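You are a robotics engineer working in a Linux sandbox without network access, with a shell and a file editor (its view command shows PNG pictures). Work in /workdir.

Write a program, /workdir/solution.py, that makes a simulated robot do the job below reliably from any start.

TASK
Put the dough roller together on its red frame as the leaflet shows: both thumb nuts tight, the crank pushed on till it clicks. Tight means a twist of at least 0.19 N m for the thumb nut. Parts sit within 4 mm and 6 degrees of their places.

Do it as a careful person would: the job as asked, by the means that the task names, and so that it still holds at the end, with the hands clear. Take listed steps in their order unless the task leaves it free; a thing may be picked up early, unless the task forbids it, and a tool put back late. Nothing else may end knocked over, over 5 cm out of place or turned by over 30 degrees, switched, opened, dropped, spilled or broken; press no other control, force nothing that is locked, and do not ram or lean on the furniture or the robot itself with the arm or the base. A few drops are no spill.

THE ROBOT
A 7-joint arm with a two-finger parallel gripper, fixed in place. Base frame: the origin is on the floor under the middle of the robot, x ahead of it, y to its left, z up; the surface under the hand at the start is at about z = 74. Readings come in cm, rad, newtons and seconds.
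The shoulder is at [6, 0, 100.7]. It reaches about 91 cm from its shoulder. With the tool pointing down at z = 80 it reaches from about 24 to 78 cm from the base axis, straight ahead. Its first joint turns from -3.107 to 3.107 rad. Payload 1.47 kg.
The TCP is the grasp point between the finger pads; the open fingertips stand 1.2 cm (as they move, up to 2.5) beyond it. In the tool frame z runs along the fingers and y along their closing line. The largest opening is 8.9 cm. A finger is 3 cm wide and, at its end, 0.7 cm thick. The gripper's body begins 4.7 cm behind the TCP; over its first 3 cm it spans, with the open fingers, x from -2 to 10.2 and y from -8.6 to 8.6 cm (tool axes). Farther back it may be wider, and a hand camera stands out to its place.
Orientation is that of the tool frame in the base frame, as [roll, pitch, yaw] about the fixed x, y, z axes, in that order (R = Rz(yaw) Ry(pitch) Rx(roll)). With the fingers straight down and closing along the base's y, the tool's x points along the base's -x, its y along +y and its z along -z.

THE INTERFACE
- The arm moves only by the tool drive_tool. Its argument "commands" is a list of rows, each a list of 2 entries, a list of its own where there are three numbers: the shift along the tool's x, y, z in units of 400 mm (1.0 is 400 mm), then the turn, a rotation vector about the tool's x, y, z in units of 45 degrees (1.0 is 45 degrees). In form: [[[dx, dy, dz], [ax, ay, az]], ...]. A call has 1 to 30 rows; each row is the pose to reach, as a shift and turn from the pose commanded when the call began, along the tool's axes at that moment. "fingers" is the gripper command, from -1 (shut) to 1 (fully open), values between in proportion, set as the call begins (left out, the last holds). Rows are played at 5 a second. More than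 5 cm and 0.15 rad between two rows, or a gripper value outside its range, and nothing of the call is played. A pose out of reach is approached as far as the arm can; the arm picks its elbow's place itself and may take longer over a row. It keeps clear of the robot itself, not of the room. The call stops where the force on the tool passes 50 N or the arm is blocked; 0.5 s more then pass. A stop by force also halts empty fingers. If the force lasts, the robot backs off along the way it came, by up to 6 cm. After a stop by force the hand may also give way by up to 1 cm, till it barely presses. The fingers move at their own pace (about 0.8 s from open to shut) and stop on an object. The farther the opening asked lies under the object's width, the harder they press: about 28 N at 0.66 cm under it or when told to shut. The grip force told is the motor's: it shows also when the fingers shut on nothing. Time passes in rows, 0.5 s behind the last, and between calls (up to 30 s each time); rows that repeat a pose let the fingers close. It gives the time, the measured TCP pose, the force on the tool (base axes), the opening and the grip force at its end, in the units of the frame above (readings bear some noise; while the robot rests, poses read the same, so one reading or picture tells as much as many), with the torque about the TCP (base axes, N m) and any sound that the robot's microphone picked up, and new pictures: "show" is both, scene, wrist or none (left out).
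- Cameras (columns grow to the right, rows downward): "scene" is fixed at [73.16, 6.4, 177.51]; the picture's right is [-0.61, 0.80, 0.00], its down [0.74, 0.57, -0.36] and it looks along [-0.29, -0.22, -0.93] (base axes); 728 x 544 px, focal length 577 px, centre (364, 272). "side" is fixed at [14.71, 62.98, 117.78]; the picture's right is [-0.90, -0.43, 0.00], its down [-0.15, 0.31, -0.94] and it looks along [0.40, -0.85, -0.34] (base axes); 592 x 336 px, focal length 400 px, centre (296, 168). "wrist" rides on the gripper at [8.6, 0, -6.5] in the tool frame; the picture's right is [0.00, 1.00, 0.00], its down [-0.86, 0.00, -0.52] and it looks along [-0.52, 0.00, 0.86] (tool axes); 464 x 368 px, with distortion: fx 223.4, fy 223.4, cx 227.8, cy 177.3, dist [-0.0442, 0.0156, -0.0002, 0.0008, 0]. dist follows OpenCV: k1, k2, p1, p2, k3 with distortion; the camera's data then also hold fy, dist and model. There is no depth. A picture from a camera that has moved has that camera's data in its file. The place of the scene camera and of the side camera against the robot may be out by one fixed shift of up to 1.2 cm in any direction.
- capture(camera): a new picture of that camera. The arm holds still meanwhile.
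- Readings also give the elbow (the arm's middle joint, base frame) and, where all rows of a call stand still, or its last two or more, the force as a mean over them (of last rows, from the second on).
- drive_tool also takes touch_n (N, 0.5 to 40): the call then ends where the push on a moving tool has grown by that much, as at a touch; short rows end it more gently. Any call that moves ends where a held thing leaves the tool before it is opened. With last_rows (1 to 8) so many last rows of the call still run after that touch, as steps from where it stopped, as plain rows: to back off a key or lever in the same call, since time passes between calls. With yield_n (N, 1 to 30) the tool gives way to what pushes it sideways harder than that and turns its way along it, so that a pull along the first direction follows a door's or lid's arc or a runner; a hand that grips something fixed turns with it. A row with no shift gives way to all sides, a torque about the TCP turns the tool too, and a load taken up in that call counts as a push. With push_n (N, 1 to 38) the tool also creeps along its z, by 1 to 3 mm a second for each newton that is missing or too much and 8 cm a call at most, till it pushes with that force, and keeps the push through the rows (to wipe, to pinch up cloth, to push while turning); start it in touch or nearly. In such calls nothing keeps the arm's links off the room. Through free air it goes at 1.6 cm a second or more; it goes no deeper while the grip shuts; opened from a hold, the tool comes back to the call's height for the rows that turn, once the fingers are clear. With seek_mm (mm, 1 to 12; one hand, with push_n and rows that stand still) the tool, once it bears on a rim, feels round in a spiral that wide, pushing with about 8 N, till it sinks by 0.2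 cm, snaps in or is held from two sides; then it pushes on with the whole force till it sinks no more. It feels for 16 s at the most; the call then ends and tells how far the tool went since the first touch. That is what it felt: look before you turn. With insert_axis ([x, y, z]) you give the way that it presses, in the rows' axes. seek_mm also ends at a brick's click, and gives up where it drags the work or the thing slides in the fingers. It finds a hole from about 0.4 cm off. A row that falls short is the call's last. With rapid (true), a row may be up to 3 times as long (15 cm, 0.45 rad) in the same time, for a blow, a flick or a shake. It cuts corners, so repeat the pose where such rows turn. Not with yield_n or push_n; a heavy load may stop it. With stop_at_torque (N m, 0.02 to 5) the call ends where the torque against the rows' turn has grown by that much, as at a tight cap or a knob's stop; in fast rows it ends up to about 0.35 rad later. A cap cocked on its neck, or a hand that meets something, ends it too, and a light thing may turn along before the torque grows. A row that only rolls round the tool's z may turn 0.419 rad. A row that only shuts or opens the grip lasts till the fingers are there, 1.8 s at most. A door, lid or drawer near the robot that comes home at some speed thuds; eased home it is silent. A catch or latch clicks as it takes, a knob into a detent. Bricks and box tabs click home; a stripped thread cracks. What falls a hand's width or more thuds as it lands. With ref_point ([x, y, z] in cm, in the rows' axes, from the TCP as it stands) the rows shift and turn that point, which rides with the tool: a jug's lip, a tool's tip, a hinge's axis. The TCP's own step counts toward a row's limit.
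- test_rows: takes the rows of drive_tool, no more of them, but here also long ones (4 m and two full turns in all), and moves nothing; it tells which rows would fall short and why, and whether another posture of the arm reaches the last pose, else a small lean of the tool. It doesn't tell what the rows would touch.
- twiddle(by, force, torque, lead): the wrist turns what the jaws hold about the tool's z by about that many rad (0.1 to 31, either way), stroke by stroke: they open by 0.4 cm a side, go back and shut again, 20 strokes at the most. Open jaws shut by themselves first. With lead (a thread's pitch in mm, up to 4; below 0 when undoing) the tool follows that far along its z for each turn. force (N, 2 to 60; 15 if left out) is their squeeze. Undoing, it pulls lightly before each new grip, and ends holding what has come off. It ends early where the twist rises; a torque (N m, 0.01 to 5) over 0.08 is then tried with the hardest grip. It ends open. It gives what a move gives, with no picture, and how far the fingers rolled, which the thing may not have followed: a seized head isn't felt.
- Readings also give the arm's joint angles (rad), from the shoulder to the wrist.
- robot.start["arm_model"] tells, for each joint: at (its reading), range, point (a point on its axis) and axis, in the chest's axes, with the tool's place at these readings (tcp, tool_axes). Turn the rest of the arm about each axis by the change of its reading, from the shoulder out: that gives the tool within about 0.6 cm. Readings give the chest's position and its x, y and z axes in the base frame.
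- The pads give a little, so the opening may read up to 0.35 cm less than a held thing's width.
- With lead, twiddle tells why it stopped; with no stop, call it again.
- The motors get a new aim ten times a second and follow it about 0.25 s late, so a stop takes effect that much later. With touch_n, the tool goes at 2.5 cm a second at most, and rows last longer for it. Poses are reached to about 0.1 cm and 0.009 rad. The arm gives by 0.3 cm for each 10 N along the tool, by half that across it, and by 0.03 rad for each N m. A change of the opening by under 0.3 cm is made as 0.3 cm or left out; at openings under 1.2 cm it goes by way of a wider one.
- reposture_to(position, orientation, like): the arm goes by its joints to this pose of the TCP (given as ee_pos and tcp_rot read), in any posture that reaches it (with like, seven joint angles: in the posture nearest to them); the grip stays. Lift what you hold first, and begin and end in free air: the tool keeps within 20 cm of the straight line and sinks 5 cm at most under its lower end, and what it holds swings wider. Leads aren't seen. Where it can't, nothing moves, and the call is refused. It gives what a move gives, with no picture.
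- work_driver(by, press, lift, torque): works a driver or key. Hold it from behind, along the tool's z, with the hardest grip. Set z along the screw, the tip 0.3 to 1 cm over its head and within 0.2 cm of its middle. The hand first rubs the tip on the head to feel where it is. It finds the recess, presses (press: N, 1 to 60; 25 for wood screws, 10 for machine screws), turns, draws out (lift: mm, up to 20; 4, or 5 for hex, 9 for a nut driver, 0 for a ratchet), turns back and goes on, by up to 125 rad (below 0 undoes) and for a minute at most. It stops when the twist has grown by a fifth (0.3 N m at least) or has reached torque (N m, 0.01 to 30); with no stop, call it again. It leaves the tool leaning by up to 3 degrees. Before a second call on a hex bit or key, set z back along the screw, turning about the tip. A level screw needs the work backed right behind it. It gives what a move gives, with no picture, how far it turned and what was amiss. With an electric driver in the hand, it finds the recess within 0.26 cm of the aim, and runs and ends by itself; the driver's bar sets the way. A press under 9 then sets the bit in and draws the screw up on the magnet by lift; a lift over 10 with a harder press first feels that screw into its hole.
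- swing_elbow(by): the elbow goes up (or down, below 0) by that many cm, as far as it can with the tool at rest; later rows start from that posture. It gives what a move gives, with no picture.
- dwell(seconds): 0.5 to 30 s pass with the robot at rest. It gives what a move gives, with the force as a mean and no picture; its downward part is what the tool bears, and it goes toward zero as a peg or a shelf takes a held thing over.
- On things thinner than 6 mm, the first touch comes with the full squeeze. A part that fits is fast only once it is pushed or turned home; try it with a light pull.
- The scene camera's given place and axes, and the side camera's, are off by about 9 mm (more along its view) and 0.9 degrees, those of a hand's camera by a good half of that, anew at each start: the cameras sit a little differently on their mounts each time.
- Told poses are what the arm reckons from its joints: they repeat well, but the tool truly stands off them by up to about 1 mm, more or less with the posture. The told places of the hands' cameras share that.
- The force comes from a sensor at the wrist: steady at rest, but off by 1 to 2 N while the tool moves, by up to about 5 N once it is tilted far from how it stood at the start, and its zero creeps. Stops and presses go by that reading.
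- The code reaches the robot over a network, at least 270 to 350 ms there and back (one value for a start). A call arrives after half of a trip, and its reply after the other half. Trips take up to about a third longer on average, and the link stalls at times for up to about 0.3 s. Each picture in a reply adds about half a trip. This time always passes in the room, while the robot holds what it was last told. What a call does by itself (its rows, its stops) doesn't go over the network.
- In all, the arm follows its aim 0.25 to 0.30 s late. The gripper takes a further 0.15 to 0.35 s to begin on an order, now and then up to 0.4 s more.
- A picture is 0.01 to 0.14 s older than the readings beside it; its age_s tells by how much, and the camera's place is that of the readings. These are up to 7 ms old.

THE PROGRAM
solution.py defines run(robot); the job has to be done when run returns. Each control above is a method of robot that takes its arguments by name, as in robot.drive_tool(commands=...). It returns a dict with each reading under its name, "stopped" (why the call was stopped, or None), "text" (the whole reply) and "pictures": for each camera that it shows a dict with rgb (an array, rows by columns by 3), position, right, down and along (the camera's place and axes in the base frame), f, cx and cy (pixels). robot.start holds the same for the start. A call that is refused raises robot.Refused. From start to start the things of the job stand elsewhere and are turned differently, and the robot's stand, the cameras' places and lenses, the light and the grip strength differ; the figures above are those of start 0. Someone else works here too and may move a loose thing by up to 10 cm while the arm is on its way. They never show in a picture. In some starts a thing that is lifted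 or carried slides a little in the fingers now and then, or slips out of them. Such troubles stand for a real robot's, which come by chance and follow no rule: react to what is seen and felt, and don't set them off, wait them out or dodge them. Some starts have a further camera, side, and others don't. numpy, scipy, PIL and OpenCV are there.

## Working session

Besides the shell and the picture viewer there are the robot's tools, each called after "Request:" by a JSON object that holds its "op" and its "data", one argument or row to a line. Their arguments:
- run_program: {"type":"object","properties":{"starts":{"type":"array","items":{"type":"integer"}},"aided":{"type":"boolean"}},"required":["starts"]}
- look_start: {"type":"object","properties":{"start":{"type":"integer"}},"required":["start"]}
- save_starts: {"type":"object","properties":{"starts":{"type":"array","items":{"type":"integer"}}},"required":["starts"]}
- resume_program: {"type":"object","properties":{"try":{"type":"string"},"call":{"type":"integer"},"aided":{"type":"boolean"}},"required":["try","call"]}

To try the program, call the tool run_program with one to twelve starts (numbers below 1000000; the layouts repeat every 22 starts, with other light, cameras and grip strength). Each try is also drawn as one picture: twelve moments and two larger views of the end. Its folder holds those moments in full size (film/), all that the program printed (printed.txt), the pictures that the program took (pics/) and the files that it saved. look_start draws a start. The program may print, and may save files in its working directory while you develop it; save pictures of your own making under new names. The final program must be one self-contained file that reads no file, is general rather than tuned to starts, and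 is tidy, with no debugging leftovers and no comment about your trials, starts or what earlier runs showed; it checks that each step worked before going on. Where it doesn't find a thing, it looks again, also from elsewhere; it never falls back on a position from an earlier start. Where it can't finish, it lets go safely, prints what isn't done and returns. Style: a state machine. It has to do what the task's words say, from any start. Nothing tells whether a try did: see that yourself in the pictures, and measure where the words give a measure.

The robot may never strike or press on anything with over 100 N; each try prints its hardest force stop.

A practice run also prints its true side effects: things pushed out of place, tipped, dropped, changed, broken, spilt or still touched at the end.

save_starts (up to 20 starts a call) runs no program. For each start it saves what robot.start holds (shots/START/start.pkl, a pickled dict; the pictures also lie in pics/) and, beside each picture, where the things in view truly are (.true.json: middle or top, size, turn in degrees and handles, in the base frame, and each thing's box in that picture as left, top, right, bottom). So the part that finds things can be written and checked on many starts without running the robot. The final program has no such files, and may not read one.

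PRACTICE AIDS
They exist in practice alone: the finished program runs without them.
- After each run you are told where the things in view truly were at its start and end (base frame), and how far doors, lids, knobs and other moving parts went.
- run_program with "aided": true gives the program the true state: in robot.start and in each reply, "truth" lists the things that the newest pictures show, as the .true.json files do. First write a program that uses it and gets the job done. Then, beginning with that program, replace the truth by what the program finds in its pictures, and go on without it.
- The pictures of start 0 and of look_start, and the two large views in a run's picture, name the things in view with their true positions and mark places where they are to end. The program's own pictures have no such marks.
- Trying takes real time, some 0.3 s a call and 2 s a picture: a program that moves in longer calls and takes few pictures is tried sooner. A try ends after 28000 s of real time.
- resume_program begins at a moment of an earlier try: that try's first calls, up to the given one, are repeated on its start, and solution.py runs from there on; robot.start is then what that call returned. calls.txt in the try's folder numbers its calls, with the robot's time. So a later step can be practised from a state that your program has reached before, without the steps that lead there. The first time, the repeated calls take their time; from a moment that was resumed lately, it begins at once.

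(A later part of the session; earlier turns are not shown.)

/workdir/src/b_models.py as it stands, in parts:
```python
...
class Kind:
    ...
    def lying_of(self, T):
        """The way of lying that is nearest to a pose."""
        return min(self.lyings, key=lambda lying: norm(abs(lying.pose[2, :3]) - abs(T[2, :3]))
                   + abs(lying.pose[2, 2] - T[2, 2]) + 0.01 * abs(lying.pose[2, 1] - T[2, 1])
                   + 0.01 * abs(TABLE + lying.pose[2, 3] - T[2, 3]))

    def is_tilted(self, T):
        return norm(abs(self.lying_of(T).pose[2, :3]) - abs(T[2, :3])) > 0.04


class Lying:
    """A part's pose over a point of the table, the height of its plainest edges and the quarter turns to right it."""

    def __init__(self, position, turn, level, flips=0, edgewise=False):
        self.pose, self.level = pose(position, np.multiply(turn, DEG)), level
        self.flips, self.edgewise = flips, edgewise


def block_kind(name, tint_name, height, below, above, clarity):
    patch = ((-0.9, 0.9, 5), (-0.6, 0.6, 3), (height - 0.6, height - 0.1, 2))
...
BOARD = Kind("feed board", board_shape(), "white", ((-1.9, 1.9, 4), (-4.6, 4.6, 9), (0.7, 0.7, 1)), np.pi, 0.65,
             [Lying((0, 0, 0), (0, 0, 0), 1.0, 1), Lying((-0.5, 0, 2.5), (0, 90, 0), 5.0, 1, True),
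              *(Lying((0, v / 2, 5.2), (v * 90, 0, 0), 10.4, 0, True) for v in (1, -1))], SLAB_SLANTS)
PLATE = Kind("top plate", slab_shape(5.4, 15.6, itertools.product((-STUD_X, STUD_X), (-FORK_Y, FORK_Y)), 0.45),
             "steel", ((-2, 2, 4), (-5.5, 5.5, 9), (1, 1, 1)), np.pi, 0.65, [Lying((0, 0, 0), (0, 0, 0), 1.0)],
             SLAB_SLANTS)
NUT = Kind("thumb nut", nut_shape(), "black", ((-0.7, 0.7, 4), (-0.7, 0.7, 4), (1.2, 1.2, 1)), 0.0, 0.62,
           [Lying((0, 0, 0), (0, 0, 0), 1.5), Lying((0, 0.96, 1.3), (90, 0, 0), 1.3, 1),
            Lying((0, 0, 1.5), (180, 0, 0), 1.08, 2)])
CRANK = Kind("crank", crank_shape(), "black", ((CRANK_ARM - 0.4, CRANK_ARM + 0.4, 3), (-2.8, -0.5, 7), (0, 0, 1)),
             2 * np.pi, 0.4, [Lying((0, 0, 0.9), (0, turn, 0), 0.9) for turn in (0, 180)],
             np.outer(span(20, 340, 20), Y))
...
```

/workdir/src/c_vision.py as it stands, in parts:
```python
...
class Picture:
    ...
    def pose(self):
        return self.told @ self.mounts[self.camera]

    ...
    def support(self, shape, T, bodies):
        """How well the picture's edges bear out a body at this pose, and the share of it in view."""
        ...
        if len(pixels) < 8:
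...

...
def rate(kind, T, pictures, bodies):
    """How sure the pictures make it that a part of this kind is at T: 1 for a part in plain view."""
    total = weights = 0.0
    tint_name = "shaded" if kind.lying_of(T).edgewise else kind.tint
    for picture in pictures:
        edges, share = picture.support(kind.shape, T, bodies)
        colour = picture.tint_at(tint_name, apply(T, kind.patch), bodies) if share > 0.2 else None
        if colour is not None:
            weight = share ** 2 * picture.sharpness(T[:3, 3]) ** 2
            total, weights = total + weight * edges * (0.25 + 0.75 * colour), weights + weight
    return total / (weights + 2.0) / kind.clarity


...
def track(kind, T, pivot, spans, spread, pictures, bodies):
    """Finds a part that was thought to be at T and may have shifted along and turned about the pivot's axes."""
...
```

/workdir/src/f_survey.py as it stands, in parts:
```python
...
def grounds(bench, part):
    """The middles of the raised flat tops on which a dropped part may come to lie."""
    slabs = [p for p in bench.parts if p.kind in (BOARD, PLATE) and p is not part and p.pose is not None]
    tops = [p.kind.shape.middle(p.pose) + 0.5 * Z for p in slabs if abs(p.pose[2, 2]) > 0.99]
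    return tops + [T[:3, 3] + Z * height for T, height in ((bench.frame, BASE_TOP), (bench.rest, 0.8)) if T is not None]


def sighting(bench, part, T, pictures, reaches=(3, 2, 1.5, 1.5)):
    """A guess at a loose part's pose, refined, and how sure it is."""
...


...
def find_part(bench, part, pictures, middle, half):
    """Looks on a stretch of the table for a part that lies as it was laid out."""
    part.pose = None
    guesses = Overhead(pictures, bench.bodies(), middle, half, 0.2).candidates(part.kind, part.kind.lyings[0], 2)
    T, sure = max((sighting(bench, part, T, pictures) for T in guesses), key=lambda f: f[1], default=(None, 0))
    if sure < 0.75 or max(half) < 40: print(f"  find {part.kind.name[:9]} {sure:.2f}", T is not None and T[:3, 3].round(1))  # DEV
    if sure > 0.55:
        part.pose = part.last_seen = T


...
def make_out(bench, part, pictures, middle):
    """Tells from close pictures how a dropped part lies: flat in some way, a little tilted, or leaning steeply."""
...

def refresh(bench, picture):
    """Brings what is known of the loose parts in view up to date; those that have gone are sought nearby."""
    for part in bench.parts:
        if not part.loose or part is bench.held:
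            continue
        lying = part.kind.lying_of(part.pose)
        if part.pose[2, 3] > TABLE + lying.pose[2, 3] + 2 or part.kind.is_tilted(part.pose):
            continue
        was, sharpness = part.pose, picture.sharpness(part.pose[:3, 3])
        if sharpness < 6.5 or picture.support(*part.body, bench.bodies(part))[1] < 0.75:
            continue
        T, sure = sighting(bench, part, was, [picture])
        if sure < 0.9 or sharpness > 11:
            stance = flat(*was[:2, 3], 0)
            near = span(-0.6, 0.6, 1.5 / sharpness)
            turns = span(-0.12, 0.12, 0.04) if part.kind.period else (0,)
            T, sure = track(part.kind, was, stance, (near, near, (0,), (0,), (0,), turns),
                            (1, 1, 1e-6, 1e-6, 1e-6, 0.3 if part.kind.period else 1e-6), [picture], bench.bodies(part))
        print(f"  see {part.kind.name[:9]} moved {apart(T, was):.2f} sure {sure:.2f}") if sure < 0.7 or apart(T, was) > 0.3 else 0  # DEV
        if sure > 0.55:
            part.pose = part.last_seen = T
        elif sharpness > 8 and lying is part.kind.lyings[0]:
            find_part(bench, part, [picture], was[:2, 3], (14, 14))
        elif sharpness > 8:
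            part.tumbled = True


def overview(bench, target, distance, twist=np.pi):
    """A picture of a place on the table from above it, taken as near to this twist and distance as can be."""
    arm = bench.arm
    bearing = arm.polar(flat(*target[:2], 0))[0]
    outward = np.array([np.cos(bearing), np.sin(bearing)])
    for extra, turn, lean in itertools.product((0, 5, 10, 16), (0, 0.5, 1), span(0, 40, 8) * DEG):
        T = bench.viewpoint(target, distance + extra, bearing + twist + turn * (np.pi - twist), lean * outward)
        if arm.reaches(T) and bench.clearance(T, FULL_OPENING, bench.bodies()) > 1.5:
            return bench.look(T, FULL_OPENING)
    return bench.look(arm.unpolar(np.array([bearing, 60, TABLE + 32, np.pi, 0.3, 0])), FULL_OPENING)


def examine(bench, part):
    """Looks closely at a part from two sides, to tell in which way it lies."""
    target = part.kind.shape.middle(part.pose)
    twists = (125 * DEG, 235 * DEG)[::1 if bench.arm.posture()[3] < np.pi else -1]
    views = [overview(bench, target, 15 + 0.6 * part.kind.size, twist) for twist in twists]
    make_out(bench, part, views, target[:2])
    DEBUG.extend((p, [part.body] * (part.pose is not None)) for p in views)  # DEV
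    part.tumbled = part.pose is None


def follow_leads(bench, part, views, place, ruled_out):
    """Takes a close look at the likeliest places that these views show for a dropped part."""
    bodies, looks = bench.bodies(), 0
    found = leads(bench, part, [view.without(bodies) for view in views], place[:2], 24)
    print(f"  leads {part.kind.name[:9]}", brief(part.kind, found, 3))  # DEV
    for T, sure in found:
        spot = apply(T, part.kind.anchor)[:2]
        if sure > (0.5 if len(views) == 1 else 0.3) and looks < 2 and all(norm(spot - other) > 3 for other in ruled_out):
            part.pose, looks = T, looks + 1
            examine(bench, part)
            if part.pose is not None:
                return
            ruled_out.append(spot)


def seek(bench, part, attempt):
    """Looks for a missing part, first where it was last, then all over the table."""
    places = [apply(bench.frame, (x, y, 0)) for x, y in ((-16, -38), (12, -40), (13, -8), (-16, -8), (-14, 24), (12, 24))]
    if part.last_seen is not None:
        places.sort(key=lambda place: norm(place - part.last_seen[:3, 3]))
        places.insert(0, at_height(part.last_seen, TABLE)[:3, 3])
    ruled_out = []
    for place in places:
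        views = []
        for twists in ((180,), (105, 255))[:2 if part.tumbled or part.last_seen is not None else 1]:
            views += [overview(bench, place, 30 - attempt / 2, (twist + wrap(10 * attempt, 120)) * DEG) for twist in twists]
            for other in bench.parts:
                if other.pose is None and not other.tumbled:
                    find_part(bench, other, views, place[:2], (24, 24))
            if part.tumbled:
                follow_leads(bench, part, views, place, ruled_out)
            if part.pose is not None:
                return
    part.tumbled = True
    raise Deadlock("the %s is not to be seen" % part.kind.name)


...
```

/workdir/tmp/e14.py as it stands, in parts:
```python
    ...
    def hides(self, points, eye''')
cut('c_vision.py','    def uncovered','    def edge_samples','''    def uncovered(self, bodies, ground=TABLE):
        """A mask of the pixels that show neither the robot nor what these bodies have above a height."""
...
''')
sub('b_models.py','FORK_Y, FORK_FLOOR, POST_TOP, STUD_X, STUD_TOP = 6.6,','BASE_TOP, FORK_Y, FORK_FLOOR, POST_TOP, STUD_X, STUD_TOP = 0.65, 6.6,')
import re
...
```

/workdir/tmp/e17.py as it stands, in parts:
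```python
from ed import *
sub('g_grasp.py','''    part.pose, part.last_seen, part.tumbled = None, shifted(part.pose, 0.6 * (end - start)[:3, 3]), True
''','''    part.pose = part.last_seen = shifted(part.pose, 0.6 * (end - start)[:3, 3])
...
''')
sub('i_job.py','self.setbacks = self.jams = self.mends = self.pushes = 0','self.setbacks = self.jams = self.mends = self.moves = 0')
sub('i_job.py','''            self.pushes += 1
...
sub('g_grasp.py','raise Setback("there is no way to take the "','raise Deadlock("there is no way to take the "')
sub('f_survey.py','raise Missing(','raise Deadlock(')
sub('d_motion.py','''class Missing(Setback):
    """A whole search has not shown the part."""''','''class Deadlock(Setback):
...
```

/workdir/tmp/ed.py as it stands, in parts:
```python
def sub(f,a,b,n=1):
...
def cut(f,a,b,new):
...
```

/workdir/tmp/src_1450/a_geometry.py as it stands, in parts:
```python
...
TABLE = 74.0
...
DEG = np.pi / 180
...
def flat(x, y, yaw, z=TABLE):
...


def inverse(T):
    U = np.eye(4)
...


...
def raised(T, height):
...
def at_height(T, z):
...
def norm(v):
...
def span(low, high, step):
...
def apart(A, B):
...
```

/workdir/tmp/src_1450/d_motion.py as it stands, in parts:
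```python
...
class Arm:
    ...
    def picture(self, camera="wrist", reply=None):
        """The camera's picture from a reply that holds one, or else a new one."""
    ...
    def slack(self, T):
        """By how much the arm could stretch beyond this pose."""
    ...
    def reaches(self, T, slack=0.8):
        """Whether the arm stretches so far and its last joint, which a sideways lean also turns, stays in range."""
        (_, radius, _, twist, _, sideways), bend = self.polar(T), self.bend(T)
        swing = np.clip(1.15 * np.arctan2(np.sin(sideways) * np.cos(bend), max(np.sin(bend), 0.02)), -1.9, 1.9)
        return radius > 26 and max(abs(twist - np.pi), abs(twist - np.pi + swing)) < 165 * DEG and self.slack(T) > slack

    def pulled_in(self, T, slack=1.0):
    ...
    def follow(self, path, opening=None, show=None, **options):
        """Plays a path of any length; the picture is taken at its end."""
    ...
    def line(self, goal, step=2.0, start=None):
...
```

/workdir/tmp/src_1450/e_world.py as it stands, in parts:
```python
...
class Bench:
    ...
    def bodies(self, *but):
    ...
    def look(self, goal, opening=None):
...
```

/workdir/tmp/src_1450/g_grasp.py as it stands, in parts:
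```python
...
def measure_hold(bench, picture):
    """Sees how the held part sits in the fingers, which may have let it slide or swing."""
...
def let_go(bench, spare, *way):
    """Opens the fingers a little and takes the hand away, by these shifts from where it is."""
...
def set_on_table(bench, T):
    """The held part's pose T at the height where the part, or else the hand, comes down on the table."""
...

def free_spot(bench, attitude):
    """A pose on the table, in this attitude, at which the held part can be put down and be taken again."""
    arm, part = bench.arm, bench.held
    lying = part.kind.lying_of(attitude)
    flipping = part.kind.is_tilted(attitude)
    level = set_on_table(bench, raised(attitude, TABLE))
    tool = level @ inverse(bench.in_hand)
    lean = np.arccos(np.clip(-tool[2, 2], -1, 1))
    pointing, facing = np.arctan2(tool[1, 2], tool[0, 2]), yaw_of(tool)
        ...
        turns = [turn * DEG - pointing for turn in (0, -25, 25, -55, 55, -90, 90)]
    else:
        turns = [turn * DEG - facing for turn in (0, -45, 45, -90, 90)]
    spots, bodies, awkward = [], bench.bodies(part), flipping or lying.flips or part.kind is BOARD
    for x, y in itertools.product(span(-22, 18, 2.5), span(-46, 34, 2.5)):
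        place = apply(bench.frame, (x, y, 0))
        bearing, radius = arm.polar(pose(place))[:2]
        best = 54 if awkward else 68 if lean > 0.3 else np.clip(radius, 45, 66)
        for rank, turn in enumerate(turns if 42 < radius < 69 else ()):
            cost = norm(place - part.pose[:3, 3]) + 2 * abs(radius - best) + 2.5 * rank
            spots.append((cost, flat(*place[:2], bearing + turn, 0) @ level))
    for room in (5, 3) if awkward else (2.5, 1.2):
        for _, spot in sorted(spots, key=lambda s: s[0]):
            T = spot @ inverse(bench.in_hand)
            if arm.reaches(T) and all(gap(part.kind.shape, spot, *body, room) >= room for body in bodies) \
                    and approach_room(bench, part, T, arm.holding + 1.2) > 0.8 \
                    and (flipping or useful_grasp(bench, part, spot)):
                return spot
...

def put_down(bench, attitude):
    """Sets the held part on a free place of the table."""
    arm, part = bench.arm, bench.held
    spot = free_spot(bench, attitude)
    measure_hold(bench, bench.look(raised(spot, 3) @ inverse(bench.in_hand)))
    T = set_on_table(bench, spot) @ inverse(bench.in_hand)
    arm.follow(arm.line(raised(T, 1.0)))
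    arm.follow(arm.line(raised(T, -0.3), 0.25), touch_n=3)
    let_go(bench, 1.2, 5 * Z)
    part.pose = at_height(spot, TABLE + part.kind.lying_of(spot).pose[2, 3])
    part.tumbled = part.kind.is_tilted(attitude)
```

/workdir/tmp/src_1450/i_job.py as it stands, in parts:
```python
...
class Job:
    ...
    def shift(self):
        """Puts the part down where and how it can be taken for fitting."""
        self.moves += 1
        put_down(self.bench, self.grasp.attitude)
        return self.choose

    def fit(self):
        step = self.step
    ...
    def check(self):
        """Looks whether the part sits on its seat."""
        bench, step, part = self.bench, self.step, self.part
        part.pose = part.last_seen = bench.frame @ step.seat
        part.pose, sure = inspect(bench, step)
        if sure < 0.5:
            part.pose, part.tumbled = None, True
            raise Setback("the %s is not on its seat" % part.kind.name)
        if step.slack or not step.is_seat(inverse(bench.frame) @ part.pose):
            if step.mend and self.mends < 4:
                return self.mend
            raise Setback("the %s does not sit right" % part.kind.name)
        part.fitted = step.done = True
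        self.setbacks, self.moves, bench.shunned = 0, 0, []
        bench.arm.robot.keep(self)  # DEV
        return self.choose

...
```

View /workdir/tmp/m.jpg

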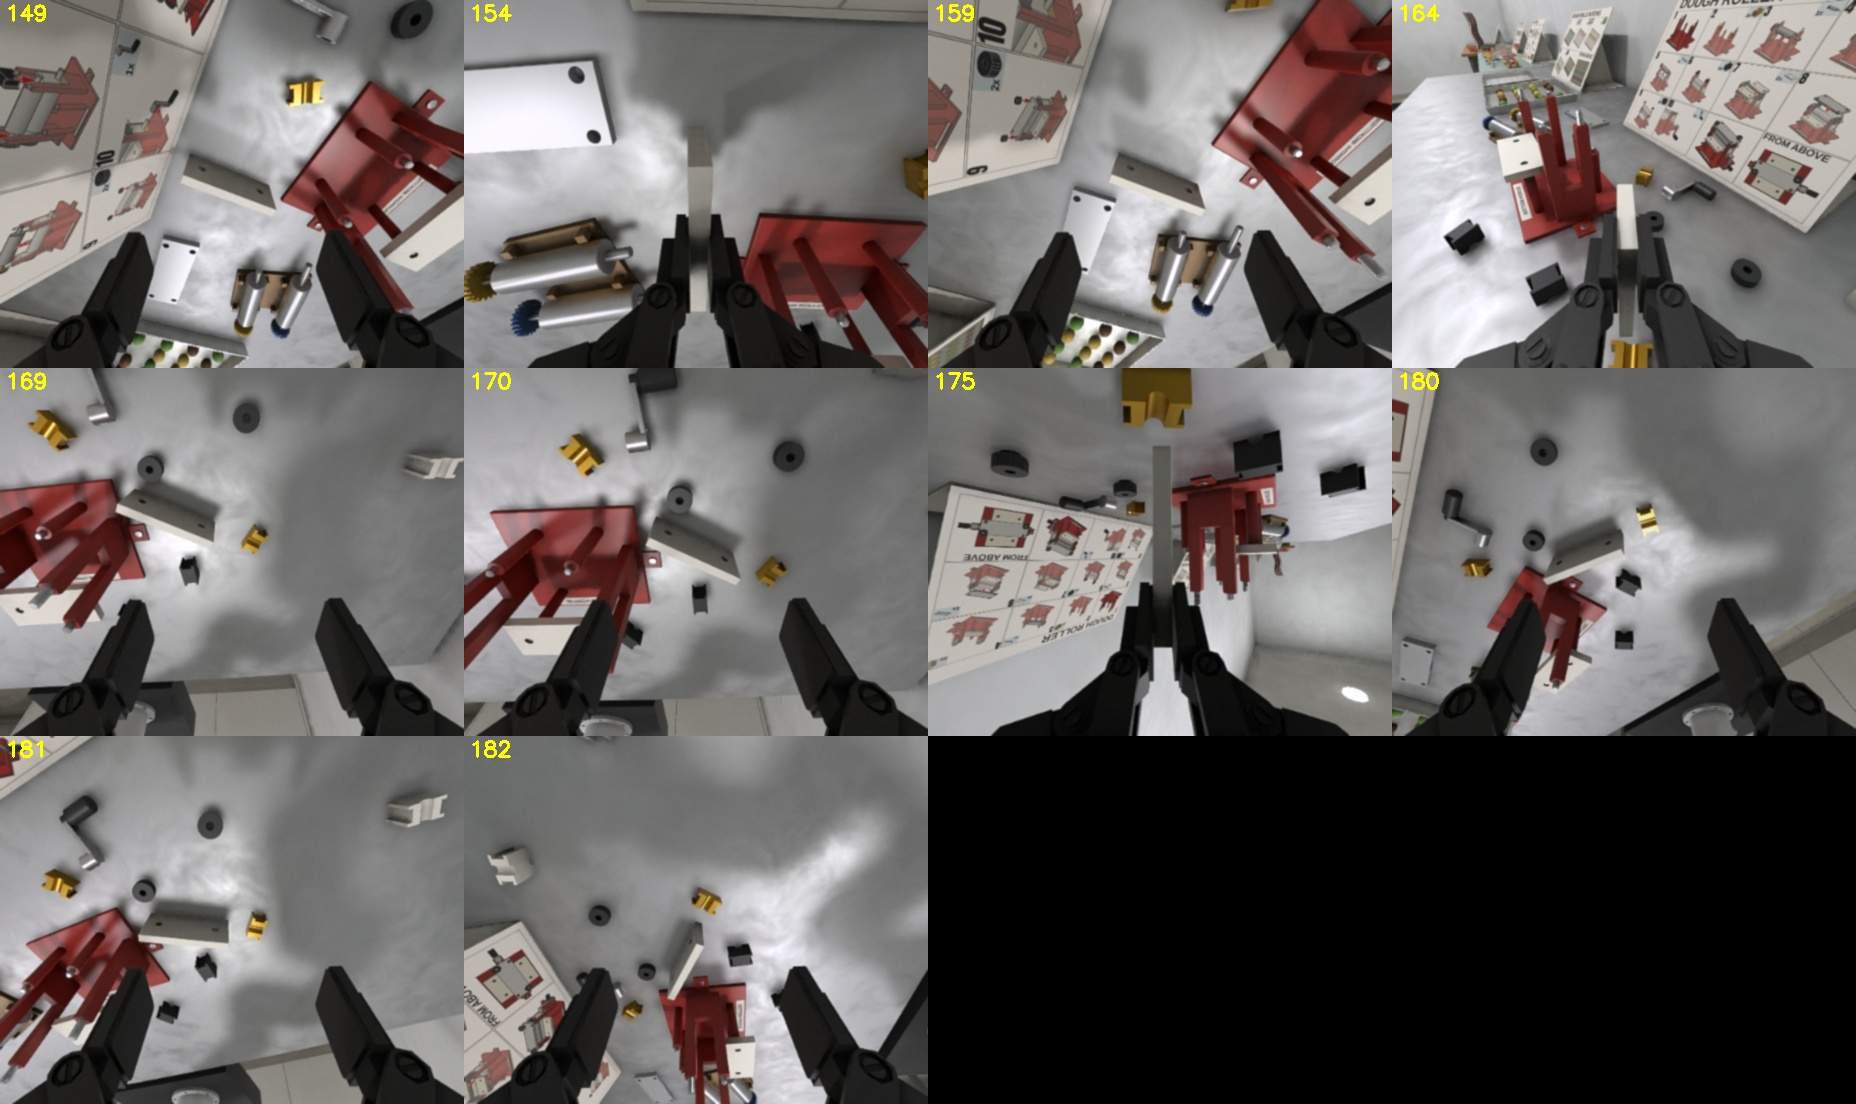

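```bash
cd /workdir/tmp; python3 - <<'E'
from ed import *
# gentle refresh
cut('f_survey.py',"def refresh(","def overview(",'''def refresh(bench, picture):
    """Brings what is known of the loose parts in view up to date; returns those that are not where they were."""
    gone = []
    for part in bench.parts:
        if not part.loose or part is bench.held or part.tumbled:
            continue
        was, sharpness = part.pose, picture.sharpness(part.pose[:3, 3])
        if was[2, 3] > TABLE + part.kind.lying_of(was).pose[2, 3] + 2 or part.kind.is_tilted(was):
            continue
        if sharpness < 6.5 or picture.support(*part.body, bench.bodies(part))[1] < 0.75:
            continue
        T, sure = sighting(bench, part, was, [picture])
        if sure < 0.9 or sharpness > 11:
            stance = flat(*was[:2, 3], 0)
            near = span(-0.6, 0.6, 1.5 / sharpness)
            turns = span(-0.12, 0.12, 0.04) if part.kind.period else (0,)
            T, sure = track(part.kind, was, stance, (near, near, (0,), (0,), (0,), turns),
                            (1, 1, 1e-6, 1e-6, 1e-6, 0.3 if part.kind.period else 1e-6), [picture], bench.bodies(part))
        print(f"  see {part.kind.name[:9]} moved {apart(T, was):.2f} sure {sure:.2f}") if sure < 0.7 or apart(T, was) > 0.3 else 0  # DEV
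        if sure > 0.55:
            part.pose = part.last_seen = T
        elif sharpness > 8:
            gone.append(part)
    return gone


def keep_track(bench, picture):
    """Follows the loose parts in view; those that have gone are sought nearby."""
    for part in refresh(bench, picture):
        if part.kind.lying_of(part.pose) is part.kind.lyings[0]:
            find_part(bench, part, [picture], part.pose[:2, 3], (14, 14))
        else:
            part.tumbled = True


''')
sub('i_job.py',"""        refresh(bench, picture)
        if part.pose is None or apart""","""        keep_track(bench, picture)
        if part.pose is None or part.tumbled or apart""")
sub('f_survey.py',"""    make_out(bench, part, views, target[:2])
""","""    part.pose = None
    for view in views:
        refresh(bench, view)
    make_out(bench, part, views, target[:2])
""")
sub('f_survey.py',"""def follow_leads(bench, part, views, place, ruled_out):""","""def follow_leads(bench, part, views, place, least, ruled_out):""")
sub('f_survey.py',"sure > (0.5 if len(views) == 1 else 0.3) and looks < 2","sure > least and looks < 2")
sub('f_survey.py',"""        for twists in ((180,), (105, 255))[:2 if part.tumbled or part.last_seen is not None else 1]:
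""","""        for twists, least in (((180,), 0.3), ((105, 255), 0.18))[:2 if part.tumbled or part.last_seen is not None else 1]:
""")
sub('f_survey.py',"""            for other in bench.parts:
                if other.pose is None and not other.tumbled:""","""            refresh(bench, views[-1])
            for other in bench.parts:
                if other.pose is None and not other.tumbled:""")
sub('f_survey.py',"follow_leads(bench, part, views, place, ruled_out)\n","follow_leads(bench, part, views, place, least if place is places[0] or attempt > 3 else 0.45, ruled_out)\n")
# nut clarity
sub('b_models.py','''    """A part's pose over a point of the table, the height of its plainest edges and the quarter turns to right it."""

    def __init__(self, position, turn, level, flips=0, edgewise=False):
        self.pose, self.level = pose(position, np.multiply(turn, DEG)), level
        self.flips, self.edgewise = flips, edgewise''','''    """A part's pose over a point of the table, the height of its plainest edges and the quarter turns to right it.

    `clarity` is below 1 where this way of lying shows edges that are hard to see.
    """

    def __init__(self, position, turn, level, flips=0, edgewise=False, clarity=1.0):
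        self.pose, self.level = pose(position, np.multiply(turn, DEG)), level
        self.flips, self.edgewise, self.clarity = flips, edgewise, clarity''')
sub('b_models.py',"(90, 0, 0), 1.3, 1),","(90, 0, 0), 1.3, 1, clarity=0.85),")
sub('b_models.py',"(180, 0, 0), 1.08, 2)])","(180, 0, 0), 1.08, 2, clarity=0.8)])")
sub('c_vision.py',"""    tint_name = "shaded" if kind.lying_of(T).edgewise else kind.tint
""","""    lying = kind.lying_of(T)
    tint_name = "shaded" if lying.edgewise else kind.tint
""")
sub('c_vision.py',"(weights + 2.0) / kind.clarity","(weights + 2.0) / kind.clarity / lying.clarity")
sub('f_survey.py',"p.kind in (BOARD, PLATE) and p is not part and p.pose is not None]","p.kind in (BOARD, PLATE, CRANK) and p is not part and p.pose is not None]")
sub('d_motion.py',"""        return radius > 26 and max(abs(twist - np.pi), abs(twist - np.pi + swing)) < 165 * DEG and self.slack(T) > slack""",
"""        return radius > (19 if bend > 12 * DEG else 26) and self.slack(T) > slack \\
            and max(abs(twist - np.pi), abs(twist - np.pi + swing)) < 165 * DEG""")
cut('g_grasp.py',"def put_down(",None,'''def put_down(bench, attitude):
    """Sets the held part on a free place of the table, and on another one if something turns out to lie there."""
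    arm, part, taken = bench.arm, bench.held, []
    while True:
        spot = free_spot(bench, attitude, taken)
        measure_hold(bench, bench.look(raised(spot, 3) @ inverse(bench.in_hand)))
        T = set_on_table(bench, spot) @ inverse(bench.in_hand)
        near = raised(T, 0.7)
        arm.follow(arm.line(near, 0.5) + arm.line(raised(T, -0.3), 0.25, near), touch_n=3)
        print(f"  put {arm.at[2, 3] - T[2, 3]:.2f}")  # DEV
        if arm.at[2, 3] < T[2, 3] + 0.8 or len(taken) == 2:
            break
        taken.append(spot)
        arm.follow(arm.line(arm.pulled_in(raised(arm.aim, 3), 0.6)))
    let_go(bench, 1.2, 5 * Z)
    part.pose = at_height(spot, TABLE + part.kind.lying_of(spot).pose[2, 3])
    part.tumbled = part.kind.is_tilted(attitude)
''')
sub('g_grasp.py',"def free_spot(bench, attitude):","def free_spot(bench, attitude, taken):")
sub('g_grasp.py',"""        for rank, turn in enumerate(turns if 42 < radius < 69 else ()):
""","""        vacant = all(norm((place - T[:3, 3])[:2]) > 9 for T in taken)
        for rank, turn in enumerate(turns if vacant and 42 < radius < 69 else ()):
""")
sub('i_job.py',"""        put_down(self.bench, self.grasp.attitude)
        return self.choose
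""","""        put_down(self.bench, self.grasp.attitude)
        self.part.tumbled, self.mends = self.part.tumbled or self.mends > 0, 0
        return self.choose
""")
sub('i_job.py',"self.mends < 4","self.mends < (4 if part.kind is BOARD else 2)")
sub('i_job.py',"self.setbacks, self.moves, bench.shunned = 0, 0, []","self.setbacks, self.moves, self.mends, bench.shunned = 0, 0, 0, []")
E
grep -n "tumbled" ../src/*.py | cut -c1-170
```

```text
../src/e_world.py:6:        self.last_seen, self.tumbled, self.bound_for = None, False, np.zeros(3)
../src/f_survey.py:172:        if not part.loose or part is bench.held or part.tumbled:
../src/f_survey.py:200:            part.tumbled = True
../src/f_survey.py:225:    part.tumbled = part.pose is None
../src/f_survey.py:252:        for twists, least in (((180,), 0.3), ((105, 255), 0.18))[:2 if part.tumbled or part.last_seen is not None else 1]:
../src/f_survey.py:256:                if other.pose is None and not other.tumbled:
../src/f_survey.py:258:            if part.tumbled:
../src/f_survey.py:262:    part.tumbled = True
../src/g_grasp.py:160:        part.tumbled = bench.fumbled is part
../src/g_grasp.py:247:    part.tumbled = True
../src/g_grasp.py:280:    part.pose, part.last_seen, part.tumbled = None, arm.at @ bench.in_hand, True
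../src/g_grasp.py:342:    part.tumbled = part.kind.is_tilted(attitude)
../src/i_job.py:43:            self.part = min(parts, key=lambda p: (not p.tumbled, p.pose is None, p.loose and bench.arm.polar(p.pose)[1]))
../src/i_job.py:45:        return self.search if self.part.pose is None or self.part.tumbled else self.approach
../src/i_job.py:68:        if part.pose is None or part.tumbled or apart(raised(part.pose @ self.grasp.tool, 6), above) > 1.2:
../src/i_job.py:91:        self.part.tumbled, self.mends = self.part.tumbled or self.mends > 0, 0
../src/i_job.py:106:            part.pose, part.tumbled = None, True
```

```bash
cd /workdir; ls; ls src tmp | head -120; wc -l src/*; cat tmp/final.py; cat tmp/build.sh
```

```text
pics
runs
shots
solution.py
src
start0
tmp
src:
a_geometry.py
b_models.py
c_vision.py
d_motion.py
e_world.py
f_survey.py
g_grasp.py
h_fitting.py
i_job.py

tmp:
a.jpg
a.png
b.png
ba.py
build.sh
c.png
c1.txt
c2.txt
cases.pkl
cases.py
cases_017_start28.pkl
cases_017_start29.pkl
cases_017_start38.pkl
cases_017_start41.pkl
clean_a.py
d1.py
d2.py
d3.py
d4.py
d5.py
d6.py
d7.py
d8.py
dm.py
e1.py
e10.py
e11.py
e12.py
e13.py
e14.py
e15.py
e16.py
e17.py
e2.py
e3.py
e4.py
e5.py
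e6.py
e7.py
e8.py
e9.py
ed.py
final.py
fr.pkl
fr.py
fr2.pkl
fr2.py
ids.txt
kin.py
lay.py
lf.py
lg.py
lib0.py
m.jpg
mont.py
off.py
ov.py
pa.py
rec.py
replay.py
sc0.png
sc12.png
sc18.png
sc6.png
src_1450
src_drop
st.py
t1.py
t10.py
t11.py
t12.py
t13.py
t14.py
t15.py
t16.py
t17.py
t18.py
t19.py
t2.py
t20.py
t21.py
t22.py
t23.py
t24.py
t25.py
t26.py
t27.py
t28.py
t29.py
t3.py
t30.py
t31.py
t32.py
t33.py
t34.py
t35.py
t36.py
t37.py
t38.py
t39.py
t4.py
t40.py
t41.py
t42.py
t43.py
t44.py
t5.py
t6.py
   195 src/a_geometry.py
   257 src/b_models.py
   305 src/c_vision.py
   188 src/d_motion.py
   147 src/e_world.py
   291 src/f_survey.py
   342 src/g_grasp.py
   265 src/h_fitting.py
   148 src/i_job.py
  2138 total
import glob,re
parts=[]
for f in sorted(glob.glob('/workdir/src/*.py')):
    parts.append(''.join(l for l in open(f) if not l.rstrip().endswith('# DEV')).strip('\n'))
parts.append('def run(robot):\n    job = Job(robot)\n    job.run(job.survey)')
s='\n\n\n'.join(parts)+'\n'
assert 'DEBUG' not in s and 'DEV' not in s
compile(s,'solution.py','exec')
open('/workdir/solution.py','w').write(s)
print(len(s.splitlines()),'lines')
#!/bin/bash
# usage: build.sh devrun.py
cd /workdir
(for f in src/*.py; do cat $f; echo; echo; done; cat tmp/rec.py $1) > solution.py
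python3 -c "import ast;ast.parse(open('solution.py').read())"
```

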